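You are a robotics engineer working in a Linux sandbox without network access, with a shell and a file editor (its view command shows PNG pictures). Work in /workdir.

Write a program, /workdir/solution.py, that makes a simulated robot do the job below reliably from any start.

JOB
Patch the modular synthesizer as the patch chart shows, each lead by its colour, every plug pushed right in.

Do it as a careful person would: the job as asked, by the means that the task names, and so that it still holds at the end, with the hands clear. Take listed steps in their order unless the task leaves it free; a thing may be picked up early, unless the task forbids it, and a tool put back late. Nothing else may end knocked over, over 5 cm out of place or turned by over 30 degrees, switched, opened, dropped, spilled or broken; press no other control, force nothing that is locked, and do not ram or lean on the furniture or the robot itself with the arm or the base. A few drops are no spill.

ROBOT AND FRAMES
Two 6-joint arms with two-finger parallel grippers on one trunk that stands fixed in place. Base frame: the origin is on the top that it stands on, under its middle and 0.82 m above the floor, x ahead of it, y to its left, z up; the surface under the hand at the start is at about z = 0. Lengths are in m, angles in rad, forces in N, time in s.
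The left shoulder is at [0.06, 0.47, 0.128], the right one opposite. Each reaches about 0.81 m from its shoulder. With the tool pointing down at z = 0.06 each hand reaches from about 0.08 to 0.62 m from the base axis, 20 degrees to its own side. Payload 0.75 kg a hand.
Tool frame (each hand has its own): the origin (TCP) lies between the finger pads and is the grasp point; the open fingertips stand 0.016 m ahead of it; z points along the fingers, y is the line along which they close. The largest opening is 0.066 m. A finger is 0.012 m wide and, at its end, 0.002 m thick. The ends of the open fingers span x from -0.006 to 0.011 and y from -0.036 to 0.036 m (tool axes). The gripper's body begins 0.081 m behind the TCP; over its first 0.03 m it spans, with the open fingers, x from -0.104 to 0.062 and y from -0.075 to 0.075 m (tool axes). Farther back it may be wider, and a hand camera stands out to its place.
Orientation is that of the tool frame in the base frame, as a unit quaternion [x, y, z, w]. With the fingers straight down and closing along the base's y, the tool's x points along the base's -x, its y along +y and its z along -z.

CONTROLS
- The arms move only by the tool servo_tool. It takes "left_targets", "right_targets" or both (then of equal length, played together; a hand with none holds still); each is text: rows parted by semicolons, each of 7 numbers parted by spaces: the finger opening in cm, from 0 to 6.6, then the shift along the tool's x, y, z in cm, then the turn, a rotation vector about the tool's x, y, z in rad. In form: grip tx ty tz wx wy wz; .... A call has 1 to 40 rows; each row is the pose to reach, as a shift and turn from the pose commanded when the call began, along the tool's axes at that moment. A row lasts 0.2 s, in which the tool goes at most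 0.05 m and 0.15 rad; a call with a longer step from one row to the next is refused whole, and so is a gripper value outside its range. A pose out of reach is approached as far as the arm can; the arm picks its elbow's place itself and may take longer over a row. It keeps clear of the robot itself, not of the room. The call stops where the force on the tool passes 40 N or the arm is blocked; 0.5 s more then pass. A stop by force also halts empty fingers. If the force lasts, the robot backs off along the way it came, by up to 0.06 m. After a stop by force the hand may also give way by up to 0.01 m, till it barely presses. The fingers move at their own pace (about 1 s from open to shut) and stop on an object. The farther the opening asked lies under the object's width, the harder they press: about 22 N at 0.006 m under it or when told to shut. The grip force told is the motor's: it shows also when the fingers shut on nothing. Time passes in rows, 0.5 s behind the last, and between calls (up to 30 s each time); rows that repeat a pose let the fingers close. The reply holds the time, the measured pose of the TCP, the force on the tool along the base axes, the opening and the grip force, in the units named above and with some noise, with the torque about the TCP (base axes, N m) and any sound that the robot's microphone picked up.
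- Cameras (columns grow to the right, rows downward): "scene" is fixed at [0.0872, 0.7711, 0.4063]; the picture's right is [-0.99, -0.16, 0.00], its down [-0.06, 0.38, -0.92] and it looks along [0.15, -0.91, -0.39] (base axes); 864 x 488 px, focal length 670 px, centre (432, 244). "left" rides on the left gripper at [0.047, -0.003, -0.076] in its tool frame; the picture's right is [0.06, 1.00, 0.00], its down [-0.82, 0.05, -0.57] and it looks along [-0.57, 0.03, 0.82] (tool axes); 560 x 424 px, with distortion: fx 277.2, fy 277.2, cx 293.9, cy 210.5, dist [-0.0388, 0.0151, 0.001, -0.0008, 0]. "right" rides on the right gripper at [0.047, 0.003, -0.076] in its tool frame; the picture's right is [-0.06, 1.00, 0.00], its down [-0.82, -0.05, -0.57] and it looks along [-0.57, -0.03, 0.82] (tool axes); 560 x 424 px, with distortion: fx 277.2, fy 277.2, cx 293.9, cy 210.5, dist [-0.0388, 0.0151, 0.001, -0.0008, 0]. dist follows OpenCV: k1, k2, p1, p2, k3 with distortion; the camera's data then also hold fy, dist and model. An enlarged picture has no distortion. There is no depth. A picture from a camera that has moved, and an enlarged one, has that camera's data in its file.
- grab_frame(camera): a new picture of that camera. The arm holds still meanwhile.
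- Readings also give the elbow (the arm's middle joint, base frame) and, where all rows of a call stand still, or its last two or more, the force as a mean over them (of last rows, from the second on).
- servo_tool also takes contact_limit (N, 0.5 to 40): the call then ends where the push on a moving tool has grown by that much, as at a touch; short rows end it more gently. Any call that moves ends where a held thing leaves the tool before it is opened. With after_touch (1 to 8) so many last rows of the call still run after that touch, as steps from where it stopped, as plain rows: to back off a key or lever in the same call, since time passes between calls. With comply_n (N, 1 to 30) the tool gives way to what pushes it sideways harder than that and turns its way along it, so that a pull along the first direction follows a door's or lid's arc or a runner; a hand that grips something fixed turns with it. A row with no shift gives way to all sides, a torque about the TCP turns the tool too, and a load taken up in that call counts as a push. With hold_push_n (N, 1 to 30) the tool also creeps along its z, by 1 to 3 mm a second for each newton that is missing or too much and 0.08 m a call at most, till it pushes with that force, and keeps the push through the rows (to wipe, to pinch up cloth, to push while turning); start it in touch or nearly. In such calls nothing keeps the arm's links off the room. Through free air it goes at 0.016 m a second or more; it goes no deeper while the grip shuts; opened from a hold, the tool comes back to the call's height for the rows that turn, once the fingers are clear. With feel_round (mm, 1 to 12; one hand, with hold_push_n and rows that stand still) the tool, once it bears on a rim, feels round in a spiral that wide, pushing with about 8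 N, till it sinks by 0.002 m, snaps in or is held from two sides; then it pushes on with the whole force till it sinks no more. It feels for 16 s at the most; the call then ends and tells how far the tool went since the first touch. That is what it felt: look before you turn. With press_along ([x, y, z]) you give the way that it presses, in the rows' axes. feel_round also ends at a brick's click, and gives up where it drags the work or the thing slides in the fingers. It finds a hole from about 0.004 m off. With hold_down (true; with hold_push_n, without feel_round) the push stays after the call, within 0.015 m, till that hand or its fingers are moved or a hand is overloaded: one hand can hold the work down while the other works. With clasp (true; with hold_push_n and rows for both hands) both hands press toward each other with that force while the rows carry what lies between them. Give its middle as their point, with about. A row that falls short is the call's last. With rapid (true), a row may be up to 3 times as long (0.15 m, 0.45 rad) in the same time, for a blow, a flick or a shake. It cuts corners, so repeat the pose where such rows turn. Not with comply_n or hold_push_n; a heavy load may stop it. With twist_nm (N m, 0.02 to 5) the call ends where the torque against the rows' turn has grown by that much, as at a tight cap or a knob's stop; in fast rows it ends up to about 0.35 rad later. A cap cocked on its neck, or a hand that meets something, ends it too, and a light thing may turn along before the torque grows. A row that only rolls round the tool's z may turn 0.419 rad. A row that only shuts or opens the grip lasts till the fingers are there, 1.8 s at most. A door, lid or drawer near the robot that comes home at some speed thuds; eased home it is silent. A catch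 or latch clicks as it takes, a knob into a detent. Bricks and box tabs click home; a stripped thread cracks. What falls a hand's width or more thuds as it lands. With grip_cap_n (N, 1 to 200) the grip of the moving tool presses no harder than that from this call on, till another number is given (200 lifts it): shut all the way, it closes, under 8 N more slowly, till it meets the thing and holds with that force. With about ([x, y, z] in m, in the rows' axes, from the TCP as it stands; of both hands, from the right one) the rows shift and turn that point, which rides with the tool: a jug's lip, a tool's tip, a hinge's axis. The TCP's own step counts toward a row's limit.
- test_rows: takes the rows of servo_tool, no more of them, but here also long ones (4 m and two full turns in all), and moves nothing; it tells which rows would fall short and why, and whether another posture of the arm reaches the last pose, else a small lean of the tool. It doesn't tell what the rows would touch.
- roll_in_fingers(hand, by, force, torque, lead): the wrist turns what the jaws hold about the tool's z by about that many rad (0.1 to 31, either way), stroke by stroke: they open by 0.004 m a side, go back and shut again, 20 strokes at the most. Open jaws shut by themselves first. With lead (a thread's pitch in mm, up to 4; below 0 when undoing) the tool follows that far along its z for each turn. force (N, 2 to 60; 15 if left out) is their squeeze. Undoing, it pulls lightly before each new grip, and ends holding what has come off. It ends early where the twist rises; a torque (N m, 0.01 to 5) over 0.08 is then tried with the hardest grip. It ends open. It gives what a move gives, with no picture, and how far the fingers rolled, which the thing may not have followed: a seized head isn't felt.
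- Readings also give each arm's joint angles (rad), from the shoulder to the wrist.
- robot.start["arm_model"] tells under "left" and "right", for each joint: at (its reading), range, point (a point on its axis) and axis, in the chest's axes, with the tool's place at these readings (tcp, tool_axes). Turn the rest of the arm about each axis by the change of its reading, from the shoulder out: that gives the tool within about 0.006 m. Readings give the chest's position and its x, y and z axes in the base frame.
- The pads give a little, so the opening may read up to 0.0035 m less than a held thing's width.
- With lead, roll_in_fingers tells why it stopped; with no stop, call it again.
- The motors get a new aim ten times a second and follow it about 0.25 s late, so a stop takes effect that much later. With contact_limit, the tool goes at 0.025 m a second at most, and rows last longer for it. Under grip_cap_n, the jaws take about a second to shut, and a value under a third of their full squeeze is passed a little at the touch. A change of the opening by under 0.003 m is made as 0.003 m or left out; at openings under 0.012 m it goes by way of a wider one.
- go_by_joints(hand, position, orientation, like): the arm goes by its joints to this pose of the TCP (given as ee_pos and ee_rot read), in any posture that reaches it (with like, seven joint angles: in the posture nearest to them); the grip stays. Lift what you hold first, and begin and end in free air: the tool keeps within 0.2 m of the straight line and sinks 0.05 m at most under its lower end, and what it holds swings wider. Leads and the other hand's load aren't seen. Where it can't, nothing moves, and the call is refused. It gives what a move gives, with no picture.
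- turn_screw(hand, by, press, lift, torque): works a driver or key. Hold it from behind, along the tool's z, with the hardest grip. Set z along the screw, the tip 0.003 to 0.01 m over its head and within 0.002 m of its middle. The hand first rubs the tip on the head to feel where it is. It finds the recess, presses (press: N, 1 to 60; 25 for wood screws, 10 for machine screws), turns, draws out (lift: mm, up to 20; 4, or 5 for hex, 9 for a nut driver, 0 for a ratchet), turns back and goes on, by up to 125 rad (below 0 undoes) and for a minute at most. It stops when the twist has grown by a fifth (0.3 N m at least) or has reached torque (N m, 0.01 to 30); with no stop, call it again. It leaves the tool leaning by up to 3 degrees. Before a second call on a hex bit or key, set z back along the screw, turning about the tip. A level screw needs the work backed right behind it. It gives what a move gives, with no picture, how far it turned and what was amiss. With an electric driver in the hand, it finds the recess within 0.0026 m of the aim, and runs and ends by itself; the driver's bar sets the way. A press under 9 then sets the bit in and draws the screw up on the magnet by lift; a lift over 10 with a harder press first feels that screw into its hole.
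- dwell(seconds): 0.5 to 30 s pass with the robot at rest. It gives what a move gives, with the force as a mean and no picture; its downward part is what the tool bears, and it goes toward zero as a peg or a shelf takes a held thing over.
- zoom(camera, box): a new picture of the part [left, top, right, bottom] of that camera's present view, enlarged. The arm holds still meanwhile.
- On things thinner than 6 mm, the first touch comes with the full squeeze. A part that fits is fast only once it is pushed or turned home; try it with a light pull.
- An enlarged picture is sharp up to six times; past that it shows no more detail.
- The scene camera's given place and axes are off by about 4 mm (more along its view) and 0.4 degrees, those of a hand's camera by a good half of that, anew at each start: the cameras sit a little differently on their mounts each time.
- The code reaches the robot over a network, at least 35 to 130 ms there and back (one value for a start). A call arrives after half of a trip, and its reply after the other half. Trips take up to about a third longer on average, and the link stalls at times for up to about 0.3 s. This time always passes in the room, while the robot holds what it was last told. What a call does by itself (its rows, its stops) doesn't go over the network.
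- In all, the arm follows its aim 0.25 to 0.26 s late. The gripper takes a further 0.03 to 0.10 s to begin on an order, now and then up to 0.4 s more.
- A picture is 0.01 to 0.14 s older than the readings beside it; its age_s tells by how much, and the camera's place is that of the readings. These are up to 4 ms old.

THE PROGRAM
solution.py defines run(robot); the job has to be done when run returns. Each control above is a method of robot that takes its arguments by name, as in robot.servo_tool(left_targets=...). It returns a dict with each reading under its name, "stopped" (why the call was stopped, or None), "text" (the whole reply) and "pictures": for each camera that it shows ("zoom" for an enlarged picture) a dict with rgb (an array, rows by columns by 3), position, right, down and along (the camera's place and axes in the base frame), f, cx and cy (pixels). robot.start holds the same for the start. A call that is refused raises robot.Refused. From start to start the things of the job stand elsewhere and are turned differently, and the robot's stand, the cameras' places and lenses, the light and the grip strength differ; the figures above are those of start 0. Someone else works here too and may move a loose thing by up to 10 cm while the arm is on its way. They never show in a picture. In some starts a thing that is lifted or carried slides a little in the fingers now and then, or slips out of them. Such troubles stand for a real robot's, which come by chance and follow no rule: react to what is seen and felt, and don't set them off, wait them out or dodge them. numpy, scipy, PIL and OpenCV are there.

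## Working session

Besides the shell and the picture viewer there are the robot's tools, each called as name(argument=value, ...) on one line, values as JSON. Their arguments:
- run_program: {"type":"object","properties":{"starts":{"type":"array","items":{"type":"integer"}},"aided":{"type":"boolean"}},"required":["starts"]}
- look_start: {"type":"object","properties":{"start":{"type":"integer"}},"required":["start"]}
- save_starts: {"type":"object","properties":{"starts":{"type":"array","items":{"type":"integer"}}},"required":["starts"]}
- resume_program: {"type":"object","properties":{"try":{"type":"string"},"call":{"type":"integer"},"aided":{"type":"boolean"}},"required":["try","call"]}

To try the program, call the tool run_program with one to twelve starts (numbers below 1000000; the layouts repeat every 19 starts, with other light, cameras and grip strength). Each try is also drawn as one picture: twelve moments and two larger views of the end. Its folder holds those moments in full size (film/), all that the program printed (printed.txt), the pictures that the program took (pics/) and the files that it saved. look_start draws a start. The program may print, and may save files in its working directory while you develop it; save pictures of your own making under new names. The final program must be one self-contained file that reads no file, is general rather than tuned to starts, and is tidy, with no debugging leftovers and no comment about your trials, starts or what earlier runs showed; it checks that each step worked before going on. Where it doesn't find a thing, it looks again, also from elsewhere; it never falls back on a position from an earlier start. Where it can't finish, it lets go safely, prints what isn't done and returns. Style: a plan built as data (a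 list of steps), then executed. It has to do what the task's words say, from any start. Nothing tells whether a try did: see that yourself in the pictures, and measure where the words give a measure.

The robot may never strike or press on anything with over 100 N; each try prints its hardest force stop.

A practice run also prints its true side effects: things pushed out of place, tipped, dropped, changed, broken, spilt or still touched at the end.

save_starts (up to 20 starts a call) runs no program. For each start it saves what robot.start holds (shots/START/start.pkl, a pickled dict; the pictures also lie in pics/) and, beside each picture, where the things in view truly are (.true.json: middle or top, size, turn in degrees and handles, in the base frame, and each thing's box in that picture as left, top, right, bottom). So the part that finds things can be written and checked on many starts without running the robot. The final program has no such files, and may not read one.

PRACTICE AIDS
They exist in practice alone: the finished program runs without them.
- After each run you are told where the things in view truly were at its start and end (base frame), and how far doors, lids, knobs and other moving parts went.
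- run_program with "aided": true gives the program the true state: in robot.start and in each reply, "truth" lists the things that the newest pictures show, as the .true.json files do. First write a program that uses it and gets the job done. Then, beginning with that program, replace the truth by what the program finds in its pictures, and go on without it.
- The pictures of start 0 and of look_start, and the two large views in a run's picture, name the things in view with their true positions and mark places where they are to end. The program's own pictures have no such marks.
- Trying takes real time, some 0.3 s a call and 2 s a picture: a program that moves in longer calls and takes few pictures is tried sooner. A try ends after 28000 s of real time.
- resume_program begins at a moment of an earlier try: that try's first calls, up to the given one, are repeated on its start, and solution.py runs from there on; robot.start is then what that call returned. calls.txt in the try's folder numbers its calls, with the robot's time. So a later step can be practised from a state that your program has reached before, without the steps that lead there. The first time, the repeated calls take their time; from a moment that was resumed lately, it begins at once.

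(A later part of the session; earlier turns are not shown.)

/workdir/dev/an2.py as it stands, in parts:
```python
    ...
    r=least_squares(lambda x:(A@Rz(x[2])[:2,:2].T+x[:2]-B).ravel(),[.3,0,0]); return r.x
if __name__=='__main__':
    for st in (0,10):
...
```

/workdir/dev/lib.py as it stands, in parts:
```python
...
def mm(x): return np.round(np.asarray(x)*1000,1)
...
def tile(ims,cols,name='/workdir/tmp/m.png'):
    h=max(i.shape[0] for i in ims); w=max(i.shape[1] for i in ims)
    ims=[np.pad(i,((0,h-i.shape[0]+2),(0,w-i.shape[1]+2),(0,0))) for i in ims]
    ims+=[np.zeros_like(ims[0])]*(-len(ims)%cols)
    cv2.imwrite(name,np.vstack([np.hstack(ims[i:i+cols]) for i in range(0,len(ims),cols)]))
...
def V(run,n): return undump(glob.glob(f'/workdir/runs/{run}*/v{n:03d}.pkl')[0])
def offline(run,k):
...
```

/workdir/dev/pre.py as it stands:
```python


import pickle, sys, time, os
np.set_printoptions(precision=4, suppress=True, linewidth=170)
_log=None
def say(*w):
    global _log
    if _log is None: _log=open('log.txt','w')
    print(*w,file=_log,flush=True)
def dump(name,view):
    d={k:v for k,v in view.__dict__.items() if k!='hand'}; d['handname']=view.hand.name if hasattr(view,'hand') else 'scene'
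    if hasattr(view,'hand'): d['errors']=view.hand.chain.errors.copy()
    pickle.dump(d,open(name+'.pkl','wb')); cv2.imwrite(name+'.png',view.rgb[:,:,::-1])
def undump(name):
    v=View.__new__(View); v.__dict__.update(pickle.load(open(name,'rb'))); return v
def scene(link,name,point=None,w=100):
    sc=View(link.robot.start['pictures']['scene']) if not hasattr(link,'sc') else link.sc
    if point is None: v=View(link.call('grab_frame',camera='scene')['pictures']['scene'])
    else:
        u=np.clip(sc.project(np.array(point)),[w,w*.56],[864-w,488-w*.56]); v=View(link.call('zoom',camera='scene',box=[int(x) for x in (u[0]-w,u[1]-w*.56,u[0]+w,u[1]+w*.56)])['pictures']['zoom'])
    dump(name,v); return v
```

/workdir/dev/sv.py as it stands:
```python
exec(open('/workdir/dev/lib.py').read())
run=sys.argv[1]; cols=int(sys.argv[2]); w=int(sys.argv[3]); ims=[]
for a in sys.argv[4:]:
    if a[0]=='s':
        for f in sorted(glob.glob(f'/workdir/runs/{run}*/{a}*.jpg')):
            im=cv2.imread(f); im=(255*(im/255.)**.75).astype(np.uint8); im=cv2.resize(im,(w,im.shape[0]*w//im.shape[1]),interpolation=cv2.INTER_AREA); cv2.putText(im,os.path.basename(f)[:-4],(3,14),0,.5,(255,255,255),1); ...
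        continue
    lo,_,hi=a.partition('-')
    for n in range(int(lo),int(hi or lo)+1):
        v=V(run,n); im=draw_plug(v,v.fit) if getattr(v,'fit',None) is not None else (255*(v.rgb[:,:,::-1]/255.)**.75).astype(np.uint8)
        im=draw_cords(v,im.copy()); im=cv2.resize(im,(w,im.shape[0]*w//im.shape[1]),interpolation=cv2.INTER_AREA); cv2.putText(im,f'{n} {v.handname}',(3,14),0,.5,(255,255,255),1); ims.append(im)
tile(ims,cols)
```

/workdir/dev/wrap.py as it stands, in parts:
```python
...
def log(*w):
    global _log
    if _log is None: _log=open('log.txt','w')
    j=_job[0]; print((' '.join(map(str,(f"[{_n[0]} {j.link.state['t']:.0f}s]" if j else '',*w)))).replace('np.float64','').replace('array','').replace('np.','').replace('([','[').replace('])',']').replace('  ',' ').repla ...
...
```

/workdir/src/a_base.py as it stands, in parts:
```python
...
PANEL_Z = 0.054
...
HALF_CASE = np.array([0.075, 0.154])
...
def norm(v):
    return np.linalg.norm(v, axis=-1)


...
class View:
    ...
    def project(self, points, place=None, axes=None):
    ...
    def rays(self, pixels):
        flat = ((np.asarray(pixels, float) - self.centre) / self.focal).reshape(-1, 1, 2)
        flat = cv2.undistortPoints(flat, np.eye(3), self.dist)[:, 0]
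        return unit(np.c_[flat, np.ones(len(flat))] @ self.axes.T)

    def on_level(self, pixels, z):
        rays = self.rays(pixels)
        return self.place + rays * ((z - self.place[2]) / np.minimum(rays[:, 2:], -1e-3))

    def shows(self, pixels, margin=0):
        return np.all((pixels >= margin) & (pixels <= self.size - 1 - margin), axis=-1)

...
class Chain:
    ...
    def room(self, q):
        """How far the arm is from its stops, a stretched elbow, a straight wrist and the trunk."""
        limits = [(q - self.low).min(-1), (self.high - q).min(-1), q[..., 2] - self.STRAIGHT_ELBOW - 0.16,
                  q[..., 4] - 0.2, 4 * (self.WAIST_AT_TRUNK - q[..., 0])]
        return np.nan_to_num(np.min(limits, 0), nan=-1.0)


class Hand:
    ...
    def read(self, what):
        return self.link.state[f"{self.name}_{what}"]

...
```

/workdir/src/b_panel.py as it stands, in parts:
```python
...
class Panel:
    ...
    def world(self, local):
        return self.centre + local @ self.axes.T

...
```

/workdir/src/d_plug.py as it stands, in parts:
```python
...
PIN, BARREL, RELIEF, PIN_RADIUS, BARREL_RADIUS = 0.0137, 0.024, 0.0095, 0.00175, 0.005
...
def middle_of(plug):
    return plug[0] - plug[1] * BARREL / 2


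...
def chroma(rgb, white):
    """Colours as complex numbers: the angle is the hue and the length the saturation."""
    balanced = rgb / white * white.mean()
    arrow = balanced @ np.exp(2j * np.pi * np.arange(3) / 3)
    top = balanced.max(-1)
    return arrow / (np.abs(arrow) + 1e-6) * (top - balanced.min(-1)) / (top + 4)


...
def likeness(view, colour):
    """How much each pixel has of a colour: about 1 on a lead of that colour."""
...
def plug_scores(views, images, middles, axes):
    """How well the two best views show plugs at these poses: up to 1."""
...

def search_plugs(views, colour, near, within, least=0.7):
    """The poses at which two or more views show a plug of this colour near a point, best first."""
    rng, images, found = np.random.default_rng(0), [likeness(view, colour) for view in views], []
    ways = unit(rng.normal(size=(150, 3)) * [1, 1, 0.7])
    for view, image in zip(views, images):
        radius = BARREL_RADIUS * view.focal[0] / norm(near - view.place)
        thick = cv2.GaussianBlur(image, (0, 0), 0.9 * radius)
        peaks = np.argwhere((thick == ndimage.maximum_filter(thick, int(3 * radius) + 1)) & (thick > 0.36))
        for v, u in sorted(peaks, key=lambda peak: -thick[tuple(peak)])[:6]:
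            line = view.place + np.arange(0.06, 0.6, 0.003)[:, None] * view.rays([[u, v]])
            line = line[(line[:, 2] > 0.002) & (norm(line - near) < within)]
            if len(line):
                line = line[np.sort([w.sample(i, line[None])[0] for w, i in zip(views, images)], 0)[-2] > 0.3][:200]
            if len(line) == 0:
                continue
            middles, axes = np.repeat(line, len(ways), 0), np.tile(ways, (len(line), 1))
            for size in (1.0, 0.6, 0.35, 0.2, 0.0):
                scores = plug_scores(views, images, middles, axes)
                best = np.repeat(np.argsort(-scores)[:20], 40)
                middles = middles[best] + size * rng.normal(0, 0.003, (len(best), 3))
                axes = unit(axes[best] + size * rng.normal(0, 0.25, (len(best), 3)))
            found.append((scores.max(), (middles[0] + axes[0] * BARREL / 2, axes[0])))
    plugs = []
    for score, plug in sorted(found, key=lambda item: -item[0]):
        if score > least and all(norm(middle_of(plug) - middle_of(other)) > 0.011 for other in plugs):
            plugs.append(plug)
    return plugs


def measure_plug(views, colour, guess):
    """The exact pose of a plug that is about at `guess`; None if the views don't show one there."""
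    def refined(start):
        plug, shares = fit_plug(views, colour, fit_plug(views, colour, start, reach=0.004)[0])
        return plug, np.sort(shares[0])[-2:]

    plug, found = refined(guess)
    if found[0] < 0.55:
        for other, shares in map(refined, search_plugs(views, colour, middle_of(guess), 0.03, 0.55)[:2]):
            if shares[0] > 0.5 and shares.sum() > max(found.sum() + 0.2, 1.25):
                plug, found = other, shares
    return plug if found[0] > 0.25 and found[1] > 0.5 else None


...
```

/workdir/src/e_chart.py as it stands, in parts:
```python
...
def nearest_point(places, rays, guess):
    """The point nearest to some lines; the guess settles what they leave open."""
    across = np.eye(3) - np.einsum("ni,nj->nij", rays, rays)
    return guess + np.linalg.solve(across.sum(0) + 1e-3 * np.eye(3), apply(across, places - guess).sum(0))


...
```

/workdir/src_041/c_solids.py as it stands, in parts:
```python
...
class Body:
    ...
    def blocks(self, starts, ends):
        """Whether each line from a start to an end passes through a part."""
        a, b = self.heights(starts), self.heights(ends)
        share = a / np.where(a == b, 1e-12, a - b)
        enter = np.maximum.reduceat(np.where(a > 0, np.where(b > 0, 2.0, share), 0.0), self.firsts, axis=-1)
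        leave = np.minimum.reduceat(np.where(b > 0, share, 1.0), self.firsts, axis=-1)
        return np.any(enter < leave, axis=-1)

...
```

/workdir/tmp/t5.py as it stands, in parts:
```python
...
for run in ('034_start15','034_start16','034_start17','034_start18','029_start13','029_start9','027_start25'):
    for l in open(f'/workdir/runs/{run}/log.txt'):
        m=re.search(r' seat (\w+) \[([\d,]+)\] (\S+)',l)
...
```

```bash
cd /workdir; cat > tmp/o1.py <<'E'
exec(open('/workdir/dev/lib.py').read())
run='041_start21'; job=offline(run,9); lead=[l for l in job.leads if l.name=='orange'][0]
print(lead.colour,abs(lead.colour),np.angle(lead.colour), lead.place, lead.cord[-1])
vs=[V(run,n) for n in (241,243,245,247,248,249,251)]
ims=[]
r=search_plugs([vs[2],vs[3],vs[4],vs[6]],lead.colour,lead.cord[-1],.1,.3)
for p in r: print(mm(p[0]),np.round(p[1],2))
p=measure_plug([vs[2],vs[3],vs[6]],lead.colour,r[0]); print(p)
for v in vs:
    im=likeness(v,lead.colour)
    print(v.n, plug_scores([v,v],[im,im],middle_of(p)[None],p[1][None]), job.room.boxes.blocks(middle_of(p)[None],v.place))
    u=v.project(middle_of(p)).astype(int); 
    a=cv2.getRectSubPix(v.rgb[:,:,::-1].copy(),(80,80),tuple(map(float,u))); b=cv2.getRectSubPix((np.clip(im,0,1)*255).astype(np.uint8),(80,80),tuple(map(float,u)))
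    ims.append(np.vstack([cv2.resize(a,(240,240)),cv2.cvtColor(cv2.resize(b,(240,240)),cv2.COLOR_GRAY2BGR)]))
    print('  plug', np.round([(abs(c),np.angle(c)) for c in [v.chroma[u[1],u[0]]]],2), v.light[u[1],u[0]])
tile(ims,7)
E
python3 tmp/o1.py
```

```text
(0.7595493870386161+0.35095951029206074j) 0.8367125248346534 0.43283994208567067 [ 0.3743 -0.1971  0.0138] [ 0.2666 -0.1487  0.0324]
[ 288.5 -158.7   45.3] [ 0.97 -0.11 -0.19]
[ 288.5 -162.    56.1] [ 0.92 -0.03 -0.39]
[ 288.2 -169.4   79.1] [ 0.74  0.07 -0.67]
[ 303.7 -119.8   63.1] [ 0.   -0.87  0.5 ]
[ 228.9 -161.   105.4] [-0.31  0.01  0.95]
[ 221.6 -158.7  104.8] [ 0.59 -0.26  0.76]
[ 201.3 -142.3   71.7] [-0.03 -0.11  0.99]
[ 336.8 -171.8  114.4] [ 0.96 -0.07  0.28]
[ 359.2 -146.4   47.2] [0.95 0.01 0.31]
NoneTraceback (most recent call last):
  File "/workdir/tmp/o1.py", line 11, in <module>
    print(v.n, plug_scores([v,v],[im,im],middle_of(p)[None],p[1][None]), job.room.boxes.blocks(middle_of(p)[None],v.place))
                                         ~~~~~~~~~^^^
  File "<string>", line 15, in middle_of
TypeError: 'NoneType' object is not subscriptable
```

View /workdir/tmp/m.png

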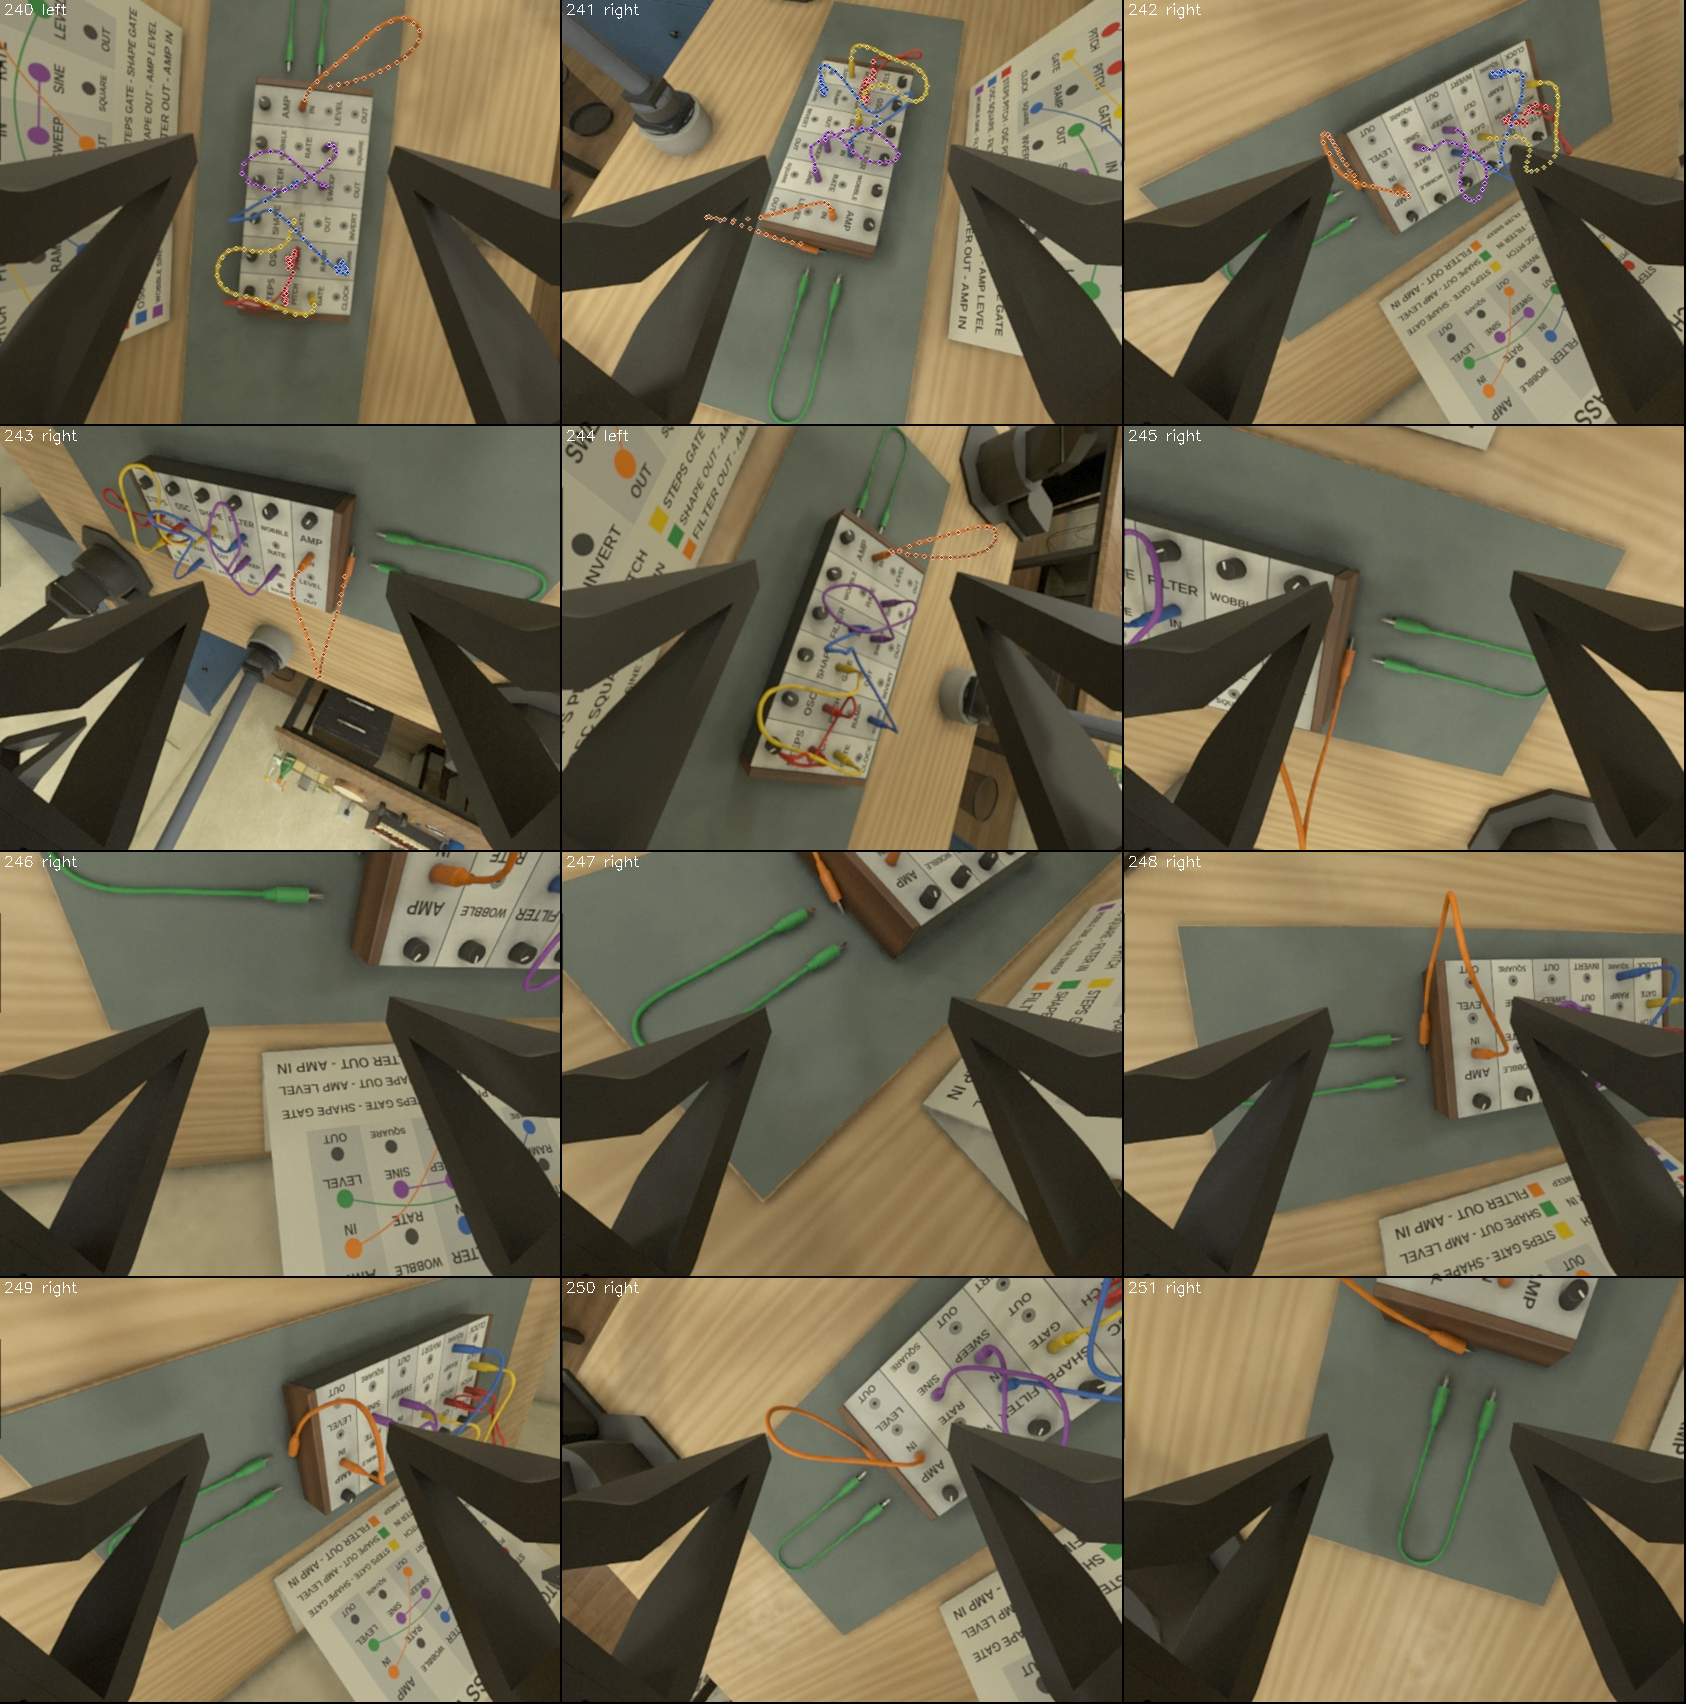

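```bash
cd /workdir; cat > tmp/o1.py <<'E'
exec(open('/workdir/dev/lib.py').read())
run='041_start21'; job=offline(run,9); lead=[l for l in job.leads if l.name=='orange'][0]
vs=[V(run,n) for n in (241,243,245,247,248,249,251)]
ims=[]
px={245:(222,236),247:(266,33),251:(327,64)}
m=nearest_point([V(run,n).place for n in px],[V(run,n).rays([px[n]])[0] for n in px],np.array([.28,-.15,.02])); print(m)
for v in vs:
    im=likeness(v,lead.colour)
    u=v.project(m).astype(int); 
    a=cv2.getRectSubPix(v.rgb[:,:,::-1].copy(),(80,80),tuple(map(float,u))); b=cv2.getRectSubPix((np.clip(im,0,1)*255).astype(np.uint8),(80,80),tuple(map(float,u)))
    c=cv2.getRectSubPix((np.clip(v.light,0,1)*255).astype(np.uint8),(80,80),tuple(map(float,u)))
    ims.append(np.vstack([cv2.resize(a,(240,240))]+[cv2.cvtColor(cv2.resize(x,(240,240)),cv2.COLOR_GRAY2BGR) for x in (b,c)]))
    print(v.n,'  plug', np.round([(abs(c),np.angle(c)) for c in [v.chroma[u[1],u[0]]]],2), v.light[u[1],u[0]],v.white)
    for z in (.015,.03,.045):
        w=job.panel.world(np.array([.04,-HALF_CASE[1],z-PANEL_Z])); u=v.project(w).astype(int)
        if v.shows(u): print('     cheek', np.round([(abs(c),np.angle(c)) for c in [v.chroma[u[1],u[0]]]],2), v.light[u[1],u[0]])
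tile(ims,7)
E
python3 tmp/o1.py
```

```text
[ 0.2765 -0.15    0.0231]
241   plug [[0.78 0.39]] 0.77620536 [162.5767 161.3228 132.2793]
     cheek [[0.24 0.5 ]] 0.32191563
     cheek [[0.34 0.43]] 0.39143825
     cheek [[0.41 0.45]] 0.39192435
243   plug [[0.69 0.35]] 0.85603136 [162.5767 161.3228 132.2793]
     cheek [[0.26 0.45]] 0.2824621
     cheek [[0.41 0.42]] 0.3843174
     cheek [[0.44 0.43]] 0.37173948
245   plug [[0.73 0.37]] 0.692202 [162.5767 161.3228 132.2793]
     cheek [[0.21 0.55]] 0.30513617
     cheek [[0.35 0.45]] 0.40528834
     cheek [[0.36 0.41]] 0.39393538
247   plug [[0.7  0.36]] 0.99800986 [162.5767 161.3228 132.2793]
     cheek [[0.4  0.46]] 0.19589183
     cheek [[0.53 0.42]] 0.3184616
     cheek [[0.57 0.44]] 0.27279517
248   plug [[0.83 0.41]] 0.81926906 [162.5767 161.3228 132.2793]
     cheek [[0.19 0.55]] 0.23502249
     cheek [[0.48 0.44]] 0.31425712
     cheek [[0.51 0.44]] 0.30123398
249   plug [[0.84 0.42]] 1.0576531 [162.5767 161.3228 132.2793]
     cheek [[0.22 0.41]] 0.26372272
     cheek [[0.48 0.42]] 0.36320078
     cheek [[0.5  0.42]] 0.31786376
251   plug [[0.8 0.4]] 0.91304094 [162.5767 161.3228 132.2793]
     cheek [[0.27 0.48]] 0.22642033
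     cheek [[0.47 0.42]] 0.3352897
     cheek [[0.5  0.42]] 0.3024433
```

View /workdir/tmp/m.png

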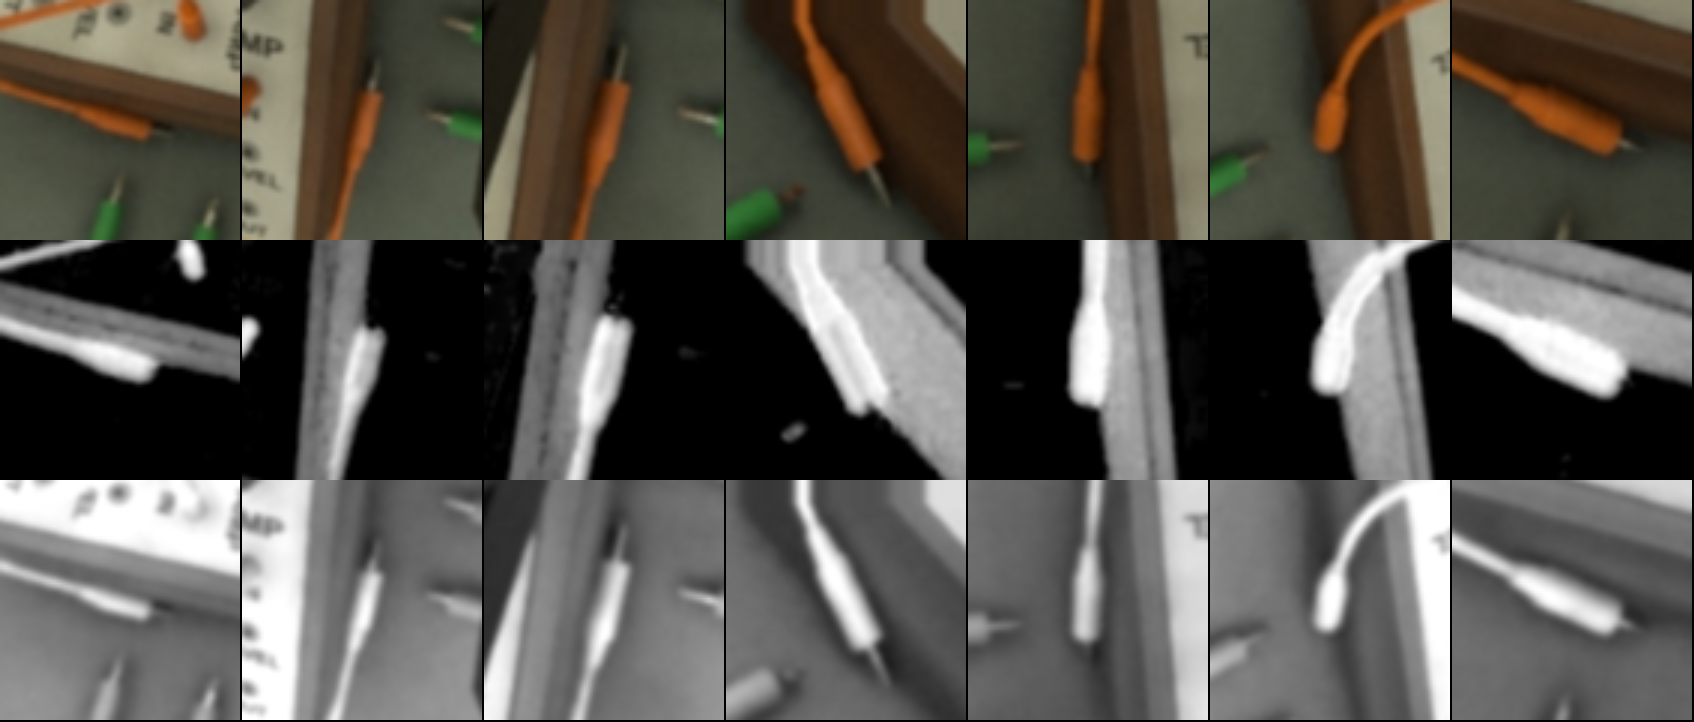

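```bash
cd /workdir; sed -n 2524,2545p runs/041_start21/calls.txt | cut -c1-260; ls runs/041_start21/film; cat runs/041_start21/printed.txt | tail -12 | cut -c1-300
```

```text
2524 4605.4 s servo_tool
2525 4606.2 s servo_tool
2526 4607.5 s servo_tool
2527 4608.9 s servo_tool
2528 4609.0 s zoom
2529 4614.6 s servo_tool
2530 4615.6 s servo_tool
2531 4616.3 s servo_tool
2532 4619.9 s servo_tool
2533 4620.7 s servo_tool
2534 4621.9 s servo_tool
2535 4622.6 s servo_tool
2536 4622.7 s zoom
2537 4622.8 s zoom
2538 4624.2 s servo_tool
2539 4625.6 s servo_tool
2540 4626.5 s servo_tool
2541 4627.5 s servo_tool
2542 4628.5 s servo_tool
2543 4629.3 s servo_tool
2544 4630.2 s servo_tool
2545 4631.2 s servo_tool
00_0s.png
01_106s.png
02_224s.png
03_541s.png
04_924s.png
05_1277s.png
06_1952s.png
07_2530s.png
08_3115s.png
09_3833s.png
10_4479s.png
11_5247s.png
orange lead, jack (3, 2): no loose orange plug is to be seen; trying again
orange lead, jack (3, 2): no loose orange plug is to be seen; trying again
orange lead, jack (3, 2): no loose orange plug is to be seen; trying again
orange lead, jack (3, 2): the orange plug is not where it was seen; trying again
orange lead, jack (3, 2): no loose orange plug is to be seen; trying again
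orange lead, jack (3, 2): no loose orange plug is to be seen; trying again
orange lead, jack (3, 2): the right hand was stopped: stopped in row 16 (right hand): the held thing left the tool; the commanded pose is now the measured one; trying again
orange lead, jack (3, 2): no loose orange plug is to be seen; trying again
orange lead, jack (3, 2): no loose orange plug is to be seen; trying again
plug_in did not work out: the orange lead is not home in jack (3, 2)
blue lead: the right hand has missed the cord
undone []
```

```bash
cd /workdir; grep -n "STATE\|SAY" runs/041_start33/log.txt | cut -c1-170; grep -n "search orange" runs/041_start33/log.txt | cut -c1-170 | head -40
```

```text
18:[81 130s] STATE 0 call 81
48:[161 263s] STATE 1 call 161
76:[247 394s] STATE 2 call 247
113:[347 552s] STATE 3 call 347
148:[455 726s] STATE 4 call 455
181:[544 862s] STATE 5 call 544
231:[670 1055s] STATE 6 call 670
264:[756 1193s] STATE 7 call 756
311:[869 1370s] STATE 8 call 869
359:[994 1573s] STATE 9 call 994
377:[1073 1746s] SAY orange lead,jack (3,2): the orange plug is not where it was seen; trying again
405:[1177 1968s] SAY orange lead,jack (3,2): no loose orange plug is to be seen; trying again
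431:[1229 2078s] SAY orange lead,jack (3,2): the orange plug is not where it was seen; trying again
459:[1327 2284s] SAY orange lead,jack (3,2): no loose orange plug is to be seen; trying again
487:[1397 2437s] SAY orange lead,jack (3,2): the orange plug is not where it was seen; trying again
506:[1427 2511s] SAY orange lead,jack (3,2): the orange plug is not where it was seen; trying again
534:[1532 2747s] SAY orange lead,jack (3,2): no loose orange plug is to be seen; trying again
562:[1628 2950s] SAY orange lead,jack (3,2): no loose orange plug is to be seen; trying again
590:[1723 3154s] SAY orange lead,jack (3,2): no loose orange plug is to be seen; trying again
604:[1740 3193s] SAY plug_in did not work out: the orange lead is not home in jack (3,2)
635:[1786 3305s] STATE 10 call 1786
683:[1898 3488s] STATE 11 call 1898
700:[1947 3582s] SAY green lead,jack (2,1): the left hand can't reach [ 0.41 -0.148 0.241]; trying again
746:[2061 3766s] STATE 12 call 2061
792:[2166 3949s] STATE 14 call 2166
9:[74 117s]  search orange [22,23] []
15:[81 130s]  search orange [24,25] [[461.0,-253.0,15.0],[-0.0,1.0,0.1],0.89),[417.0,-254.0,18.0],[-0.0,1.0,0.0],0.89)]
353:[988 1556s]  search orange [173,174,175] [[345.0,-180.0,49.0],[-0.0,0.0,-1.0],0.75)]
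355:[991 1564s]  search orange [173,174,175,176] [[344.0,-179.0,50.0],[-0.0,0.1,-1.0],0.79)]
357:[994 1573s]  search orange [173,174,175,176,177] [[344.0,-179.0,50.0],[-0.0,0.1,-1.0],0.79)]
363:[1002 1596s]  search orange [178,179] [[345.0,-176.0,96.0],[-0.0,0.1,1.0],0.76)]
364:[1006 1604s]  search orange [178,179,180] [[347.0,-182.0,52.0],[0.1,-0.1,-1.0],0.77),[345.0,-177.0,98.0],[-0.0,0.1,1.0],0.7)]
365:[1014 1620s]  search orange [181,182] [[348.0,-180.0,56.0],[0.2,0.0,-1.0],0.82)]
366:[1018 1629s]  search orange [181,182,183] [[348.0,-180.0,56.0],[0.2,0.0,-1.0],0.82)]
367:[1026 1648s]  search orange [184,185] [[337.0,-183.0,92.0],[-0.4,-0.1,0.9],0.73)]
368:[1034 1663s]  search orange [186,187] [[344.0,-183.0,54.0],[-0.0,-0.2,-1.0],0.89)]
369:[1040 1674s]  search orange [188,189] []
370:[1047 1687s]  search orange [190,191] []
371:[1056 1707s]  search orange [192,193] [[342.0,-181.0,55.0],[-0.2,-0.0,-1.0],0.89)]
372:[1064 1723s]  search orange [194,195] [[565.0,-25.0,120.0],[-0.5,0.4,0.8],0.74)]
375:[1073 1746s]  search orange [197,196] [[576.0,-50.0,108.0],[-0.4,-0.8,0.4],0.76)]
385:[1089 1779s]  search orange [198,199,200] [[585.0,-37.0,86.0],[0.2,0.1,-1.0],0.81)]
387:[1093 1790s]  search orange [198,199,200,201] [[584.0,-37.0,85.0],[0.1,0.1,-1.0],0.81)]
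389:[1097 1804s]  search orange [198,199,200,201,202] [[585.0,-37.0,86.0],[0.2,0.1,-1.0],0.81)]
393:[1103 1818s]  search orange [203,204] []
394:[1108 1832s]  search orange [203,204,205] [[577.0,-37.0,122.0],[-0.2,0.1,1.0],0.76),[585.0,-40.0,86.0],[0.2,-0.1,-1.0],0.73)]
395:[1115 1847s]  search orange [206,207] [[346.0,-181.0,51.0],[0.0,0.0,-1.0],0.83),[341.0,-182.0,90.0],[-0.1,-0.1,1.0],0.72)]
396:[1119 1855s]  search orange [206,207,208] [[346.0,-181.0,52.0],[0.1,-0.0,-1.0],0.83),[341.0,-182.0,90.0],[-0.1,-0.1,1.0],0.72)]
397:[1125 1869s]  search orange [209,210] [[341.0,-184.0,101.0],[-0.5,-0.0,0.9],0.74)]
398:[1132 1881s]  search orange [211,212] []
399:[1141 1901s]  search orange [213,214] [[344.0,-180.0,50.0],[0.0,0.1,-1.0],0.84)]
400:[1149 1916s]  search orange [215,216] []
401:[1155 1927s]  search orange [217,218] []
402:[1162 1940s]  search orange [219,220] []
403:[1169 1952s]  search orange [221,222] []
404:[1177 1968s]  search orange [223,224] []
413:[1189 1993s]  search orange [225,226,227] []
415:[1192 2002s]  search orange [225,226,227,228] [[584.0,-39.0,87.0],[0.2,-0.0,-1.0],0.75),[585.0,-30.0,104.0],[0.4,0.8,-0.5],0.71)]
417:[1195 2010s]  search orange [225,226,227,228,229] [[579.0,-36.0,120.0],[-0.2,0.2,1.0],0.75)]
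421:[1201 2023s]  search orange [230,231] []
422:[1204 2027s]  search orange [230,231,232] [[579.0,-37.0,120.0],[-0.1,0.2,1.0],0.79),[584.0,-40.0,85.0],[0.2,-0.1,-1.0],0.79)]
423:[1211 2043s]  search orange [233,234] []
424:[1215 2052s]  search orange [233,234,235] []
425:[1223 2068s]  search orange [236,237] [[574.0,-56.0,117.0],[-0.3,-0.7,0.6],0.85)]
429:[1229 2078s]  search orange [239,238] [[575.0,-29.0,114.0],[-0.4,0.7,0.6],0.72)]
```

```bash
cd /workdir; python3 dev/sv.py 041_start33 4 420 173-184
```

```text
(no output)
```

View /workdir/tmp/m.png

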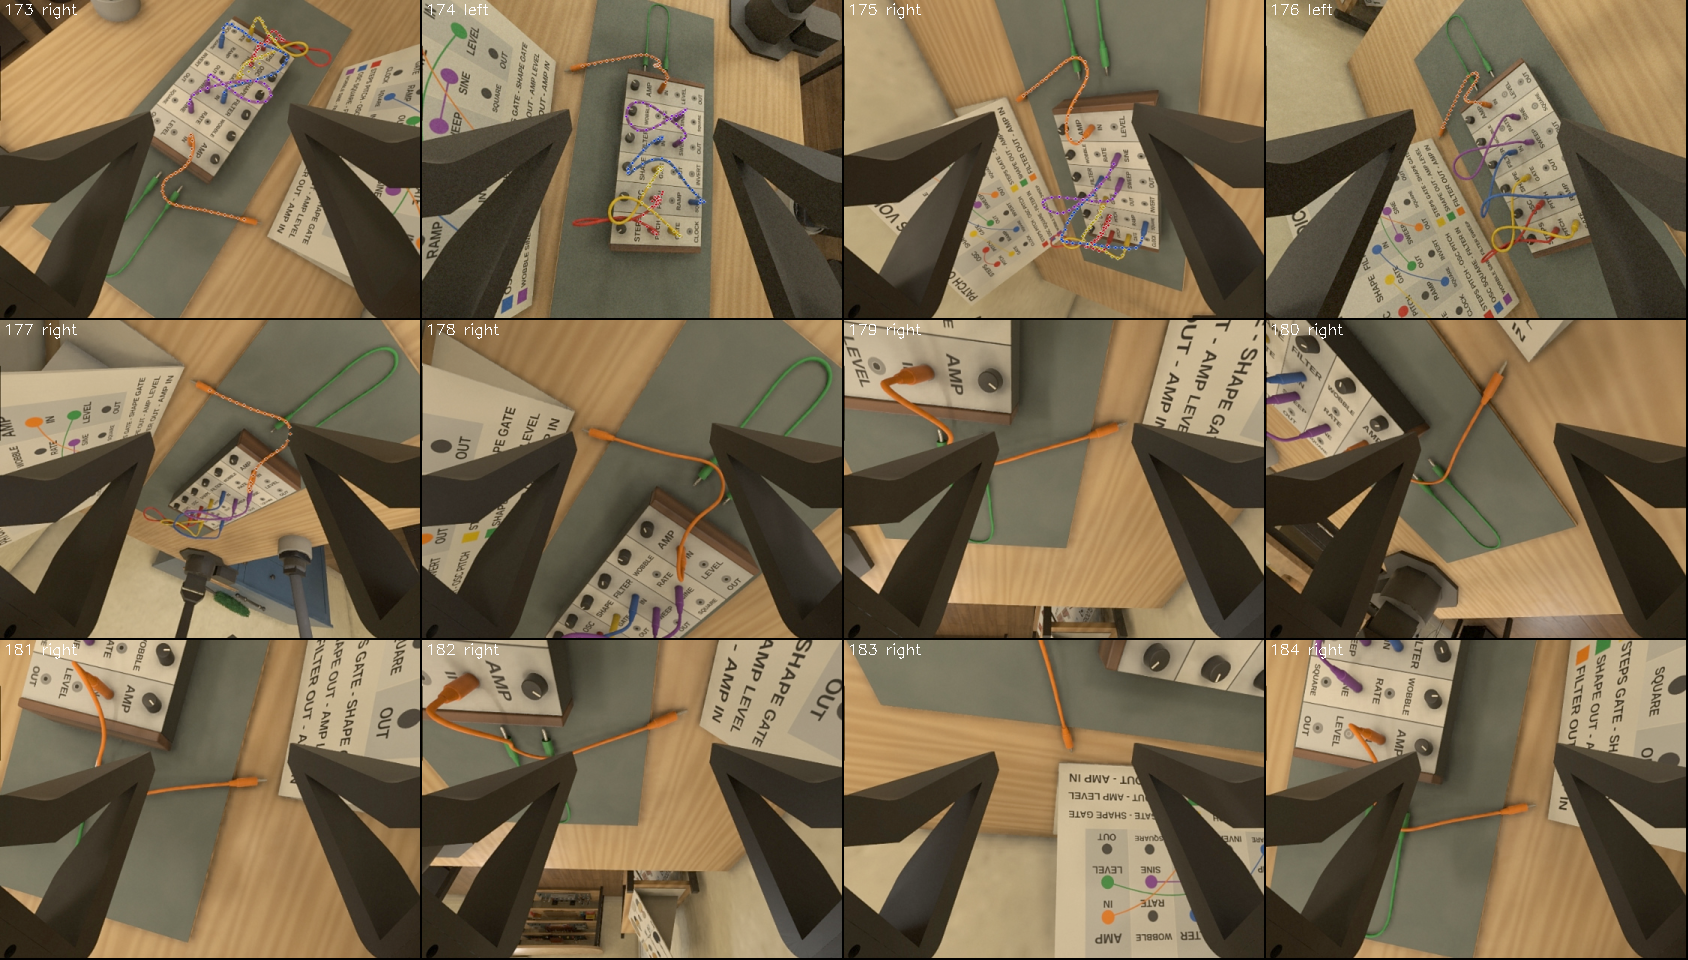

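```bash
cd /workdir; python3 - <<'E'
import glob,re,numpy as np
for f in sorted(glob.glob('runs/0[2-4]*/log.txt')):
    last=None; out=[]
    for l in open(f):
        m=re.search(r'^\[(\d+) (\d+)s\]\s+place_panel \(True,\[(.*?)\]',l)
        if m:
            s=np.array([float(x) for x in m[3].replace(' ',',').split(',') if x])
            if last is not None and np.abs((s-last)*[1,1,.15]).max()>3: out.append((int(m[1]),np.round(s-last).tolist()))
            last=s
    if last is not None: print(f.split('/')[1],out)
E
```

```text
023_start2 []
024_start2 []
025_start24 [(714, [7.0, 3.0, 47.0])]
025_start26 [(574, [7.0, 3.0, -50.0]), (1413, [14.0, -3.0, 98.0])]
026_start26 []
027_start22 []
027_start25 [(1278, [28.0, 18.0, 222.0])]
027_start30 []
027_start31 []
029_start13 []
029_start14 []
029_start8 []
029_start9 []
030_start8 []
034_start15 []
034_start16 [(2151, [-7.0, 14.0, -27.0])]
034_start17 []
034_start18 []
036_start19 []
036_start20 []
036_start23 []
036_start29 []
038_start23 []
040_start23 []
041_start21 [(2589, [72.0, -2.0, 516.0])]
041_start27 []
041_start28 [(1569, [-22.0, 2.0, 4.0])]
041_start32 []
041_start33 []
041_start35 []
```

```bash
cd /workdir; ls runs/041_start21 | grep -v "^v\|^s[0-9]"; ls runs/041_start21/pics | tail -3; ls runs/041_start21/pics | sed 's/^[0-9]*_//' | sort | uniq -c
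```

```text
calls.txt
film
film.png
log.txt
pics
printed.txt
solution.py
state00.pkl
state01.pkl
state02.pkl
state03.pkl
state04.pkl
state05.pkl
state06.pkl
state07.pkl
state08.pkl
state09.pkl
state10.pkl
state11.pkl
state12.pkl
state13.pkl
state15.pkl
980_right.png
997_left.json
997_left.png
    155 left.json
    155 left.png
    227 right.json
    227 right.png
      1 scene.json
      1 scene.png
    246 zoom.json
    246 zoom.png
```

```bash
cd /workdir; awk -F'[][ ]' '$2>=1395 && $2<=1570' runs/041_start28/log.txt | grep -v "trace\|grasp \|seat\| pin " | cut -c1-200; ls runs/041_start28 | grep "^s1[45]"
```

```text
[1398 2258s]  measure [246,247] ([ 259.5,-150.2, 73.2],[-0.06,-0.02,-1. ],'d',[-0.4,0.5,-0.7],[0.86,0.7 ])
[1398 2258s]  sight_pin ('right','[ 9.2 0.7 24.1][28. 0.]')
[1407 2271s]  sink [ 259.3 -150.4  56.8] [ 259. -150.8  51.3]
[1409 2273s]  push ((5.3),[-3.0,-1.6,10.1]
[1409 2273s]  enter (True,(5.3),[-3.0,-1.6,10.1],'x',[-0.83,-0.3,-0.47])
[1413 2278s]  push ((-0.4),[1.9,5.0,17.1]
[1422 2283s] survey
[1435 2311s]  place_panel (True,[277.7,-31.1,11.5])
[1435 2311s]  search green [252,253,254] []
[1439 2325s]  search green [252,253,254,255] []
[1442 2333s]  search green [252,253,254,255,256] []
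[1442 2333s] STATE 11 call 1442
[1442 2333s] plug_in green (2,1)
[1442 2333s] pick_up green (2,1)
[1442 2333s] locate green
[1449 2354s]  search green [257,258] [[269.0,-213.0,23.0],[-0.6,0.1,-0.8],0.85)]
[1458 2375s]  measure [260,259] ([ 272.4,-211.9, 20.7],[-0.39,0.09,-0.92],'d',[ 3.8,0.9,-2.2],[1.,0.9])
[1469 2396s]  grip force 27.4
[1469 2396s]  close_on ('right','[-5.9 0. 20.7][-45.  0.]','w',0.0088,'at',[ 270.,-214.1, 41.3],'z',[ 0.37,0.1,-0.92],'err',[ 0.,-0.,-0.7])
[1471 2397s] hand_over right green (2,1)
[1480 2412s]  search green [261,262] [[333.0,-125.0,214.0],[-0.5,-0.9,0.1],0.56)]
[1480 2412s]  measure [261,262] ([357.8,-93.9,202.5],[ 0.68,0.69,-0.27],'d',[ 1.1,-0.8,0.6],[1.,0.46])
[1486 2419s]  miss left [ 0.1 -0.6 -3.7] [1.3,-2.4,1.0]
[1490 2423s]  miss left [-1.3 -1. -3.4] [-0.7,2.4,-1.8]
[1494 2427s]  miss left [-1.3 -0.3 -4.8] [4.1,-6.0,2.6]
[1498 2430s]  miss left [0.2 0.6 2.6] [0.4,-1.1,-0.7]
[1502 2435s]  grip force 27.5
[1502 2435s]  close_on ('left','[11.8 0. 11.5][-90.  0.]','w',0.0021,'at',[364.7,-79.7,209.6],'z',[ 0.14,-0.49,-0.86],'err',[0.5,0.5,0.5])
[1506 2438s] hand_over left green (2,1)
[1516 2458s]  measure [263,264] ([354.1,-60.9,249.4],[ 0.7,0.57,-0.43],'d',[-0.,-0.3,0.8],[0.98,0.85])
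[1520 2463s]  grip force 27.2
[1520 2463s]  close_on ('right','[ 8.8 0. 23.3][25. 0.]','w',0.0086,'at',[337.2,-74.5,260.9],'z',[ 0.48,0.43,-0.77],'err',[-0.2,0.1,-0.7])
[1524 2467s] set_plug right green (2,1)
[1536 2492s]  measure [266,267] ([257.9,-6.6,76.7],[ 0.04,0.02,-1. ],'d',[-0.5,0.3,2. ],[0.78,0.95])
[1536 2492s]  sight_pin ('right','[ 8.4 0.5 21.3][25. -1.]')
[1539 2498s]  sink [258.  -6.1 57.9] [257.6 -6.5 52.3]
[1541 2500s]  push ((6.4),[-0.7,1.1,9.1]
[1541 2500s]  enter (True,(6.4),[-0.7,1.1,9.1],'x',[-0.74,-0.51,-0.43])
[1548 2509s]  push ((0.1),[0.2,7.8,20.5]
[1557 2513s] survey
[1558 2519s]  route right survey 28 brush [(0,(1.9)),(1,(1.5)),(2,(1.3)),(3,(0.9))] stretch 0
[1569 2541s]  place_panel (True,[255.4,-28.6,15. ])
s1422_set_plug.jpg
s1471_pick_up.jpg
s1506_hand_over.jpg
s1524_hand_over.jpg
s1557_set_plug.jpg
```

```bash
cd /workdir; nproc; cat > tmp/o2.py <<'E'
exec(open('/workdir/dev/lib.py').read())
import re,multiprocessing as mp
def standing_out(image, radius):
    size = 2 * int(1.7 * radius) + 1
    ground = np.minimum(cv2.morphologyEx(image, cv2.MORPH_OPEN, np.ones((size, size), np.uint8)), 0.65)
    return (image - ground) / (1 - ground)
src=open('/workdir/src/d_plug.py').read()
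s=src[src.index('def search_plugs'):src.index('def measure_plug')].replace('def search_plugs','def search2')
s=s.replace("[likeness(view, colour) for view in views], []","[standing_out(likeness(view, colour),BARREL_RADIUS * view.focal[0] / norm(near - view.place)) for view in views], []").replace("plugs.append(plug)","plugs.append(plug); SC.append(score)")
exec(s)
s=src[src.index('def search_plugs'):src.index('def measure_plug')].replace('def search_plugs','def search1').replace("plugs.append(plug)","plugs.append(plug); SC.append(score)")
exec(s); SC=[]
def work(a):
    run,name,ns=a
    job=offline(run,0); lead=[l for l in job.leads if l.name==name][0]; vs=[V(run,n) for n in ns]
    if any(v.size[0]!=560 or v.focal[0]>300 for v in vs): return None
    near=np.mean([v.on_level([[280,110]],.03)[0] for v in vs],0)
    out=[]
    for f in (search1,search2):
        SC.clear(); r=f(vs,lead.colour,near,.3,.6); out.append([(mm(middle_of(p)).round().astype(int).tolist(),round(float(s),2)) for p,s in zip(r,SC)])
    return a,out
if __name__=='__main__':
    jobs=[]
    for run in sys.argv[2:]:
        for l in open(f'runs/{run}/log.txt'):
            m=re.search(r'search (\w+) \[([\d,]+)\]',l)
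            if m and m[1] in sys.argv[1].split(','): jobs.append((run,m[1],[int(x) for x in m[2].split(',')]))
    jobs=[j for run in sys.argv[2:] for j in [j for j in jobs if j[0]==run][:14]]
    with mp.Pool(4) as p:
        for r in p.imap(work,jobs):
            if r: print(r[0][0][4:],r[0][1],r[0][2][0],len(r[0][2]),str(r[1][0]).replace(' ',''),'\n      ->',str(r[1][1]).replace(' ',''))
E
OMP_NUM_THREADS=1 python3 tmp/o2.py orange 041_start21 041_start33
```

```text
2
start21 orange 21 2 [] 
      -> []
start21 orange 23 2 [([374,-197,13],0.8),([419,-196,13],0.78)] 
      -> [([374,-197,13],0.8),([419,-196,13],0.78)]
start21 orange 240 3 [([303,-112,64],0.67)] 
      -> [([303,-112,66],0.68),([276,-150,27],0.64)]
start21 orange 240 4 [([303,-111,64],0.71)] 
      -> [([304,-111,64],0.71),([276,-150,27],0.64)]
start21 orange 240 5 [([303,-111,63],0.71),([530,-33,106],0.65)] 
      -> [([535,-38,100],0.74),([303,-111,63],0.71),([276,-150,28],0.64)]
start21 orange 245 2 [] 
      -> []
start21 orange 245 3 [] 
      -> [([303,-112,60],0.64),([278,-150,25],0.63)]
start21 orange 248 2 [([303,-111,65],0.81)] 
      -> [([302,-112,67],0.81),([276,-150,26],0.77)]
start21 orange 248 3 [([302,-111,65],0.81),([276,-132,123],0.62)] 
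      -> [([302,-111,65],0.81),([276,-150,26],0.77),([276,-132,124],0.62)]
start21 orange 251 2 [] 
      -> [([277,-150,24],0.76)]
start21 orange 253 2 [] 
      -> []
start21 orange 255 2 [] 
      -> []
start21 orange 257 2 [] 
      -> []
start33 orange 22 2 [] 
      -> []
start33 orange 24 2 [([462,-265,14],0.89),([417,-266,17],0.89)] 
      -> [([462,-265,14],0.89),([417,-266,17],0.89)]
start33 orange 173 3 [([344,-181,61],0.75)] 
      -> [([502,-220,8],0.77),([344,-181,62],0.75)]
start33 orange 173 4 [([344,-180,63],0.78)] 
      -> [([344,-180,62],0.78),([502,-220,8],0.77)]
start33 orange 173 5 [([344,-180,63],0.78),([352,-187,90],0.68),([357,-192,104],0.61)] 
      -> [([502,-220,7],0.79),([344,-180,62],0.78),([352,-187,90],0.68)]
start33 orange 178 2 [([346,-181,64],0.76),([345,-179,82],0.74),([356,-191,104],0.67)] 
      -> [([502,-220,8],0.9),([345,-179,82],0.74),([356,-192,103],0.66)]
start33 orange 178 3 [([345,-178,81],0.73),([356,-191,104],0.67)] 
      -> [([501,-220,8],0.89),([346,-180,62],0.78),([345,-178,83],0.75),([356,-192,103],0.66)]
start33 orange 181 2 [([345,-181,67],0.82),([353,-187,99],0.66)] 
      -> [([503,-220,7],0.87),([345,-181,67],0.82),([354,-187,99],0.67)]
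start33 orange 181 3 [([345,-181,67],0.82),([353,-187,99],0.66)] 
      -> [([502,-220,7],0.86),([345,-181,67],0.82),([353,-187,100],0.68)]
start33 orange 184 2 [([344,-183,87],0.72),([342,-181,76],0.71)] 
      -> [([501,-220,8],0.79),([342,-182,82],0.72)]
start33 orange 186 2 [([344,-182,66],0.89)] 
      -> [([345,-182,67],0.89)]
start33 orange 188 2 [] 
      -> [([490,-236,24],0.63)]
start33 orange 190 2 [] 
      -> []
start33 orange 192 2 [([344,-180,66],0.89)] 
      -> [([343,-180,67],0.88)]
```

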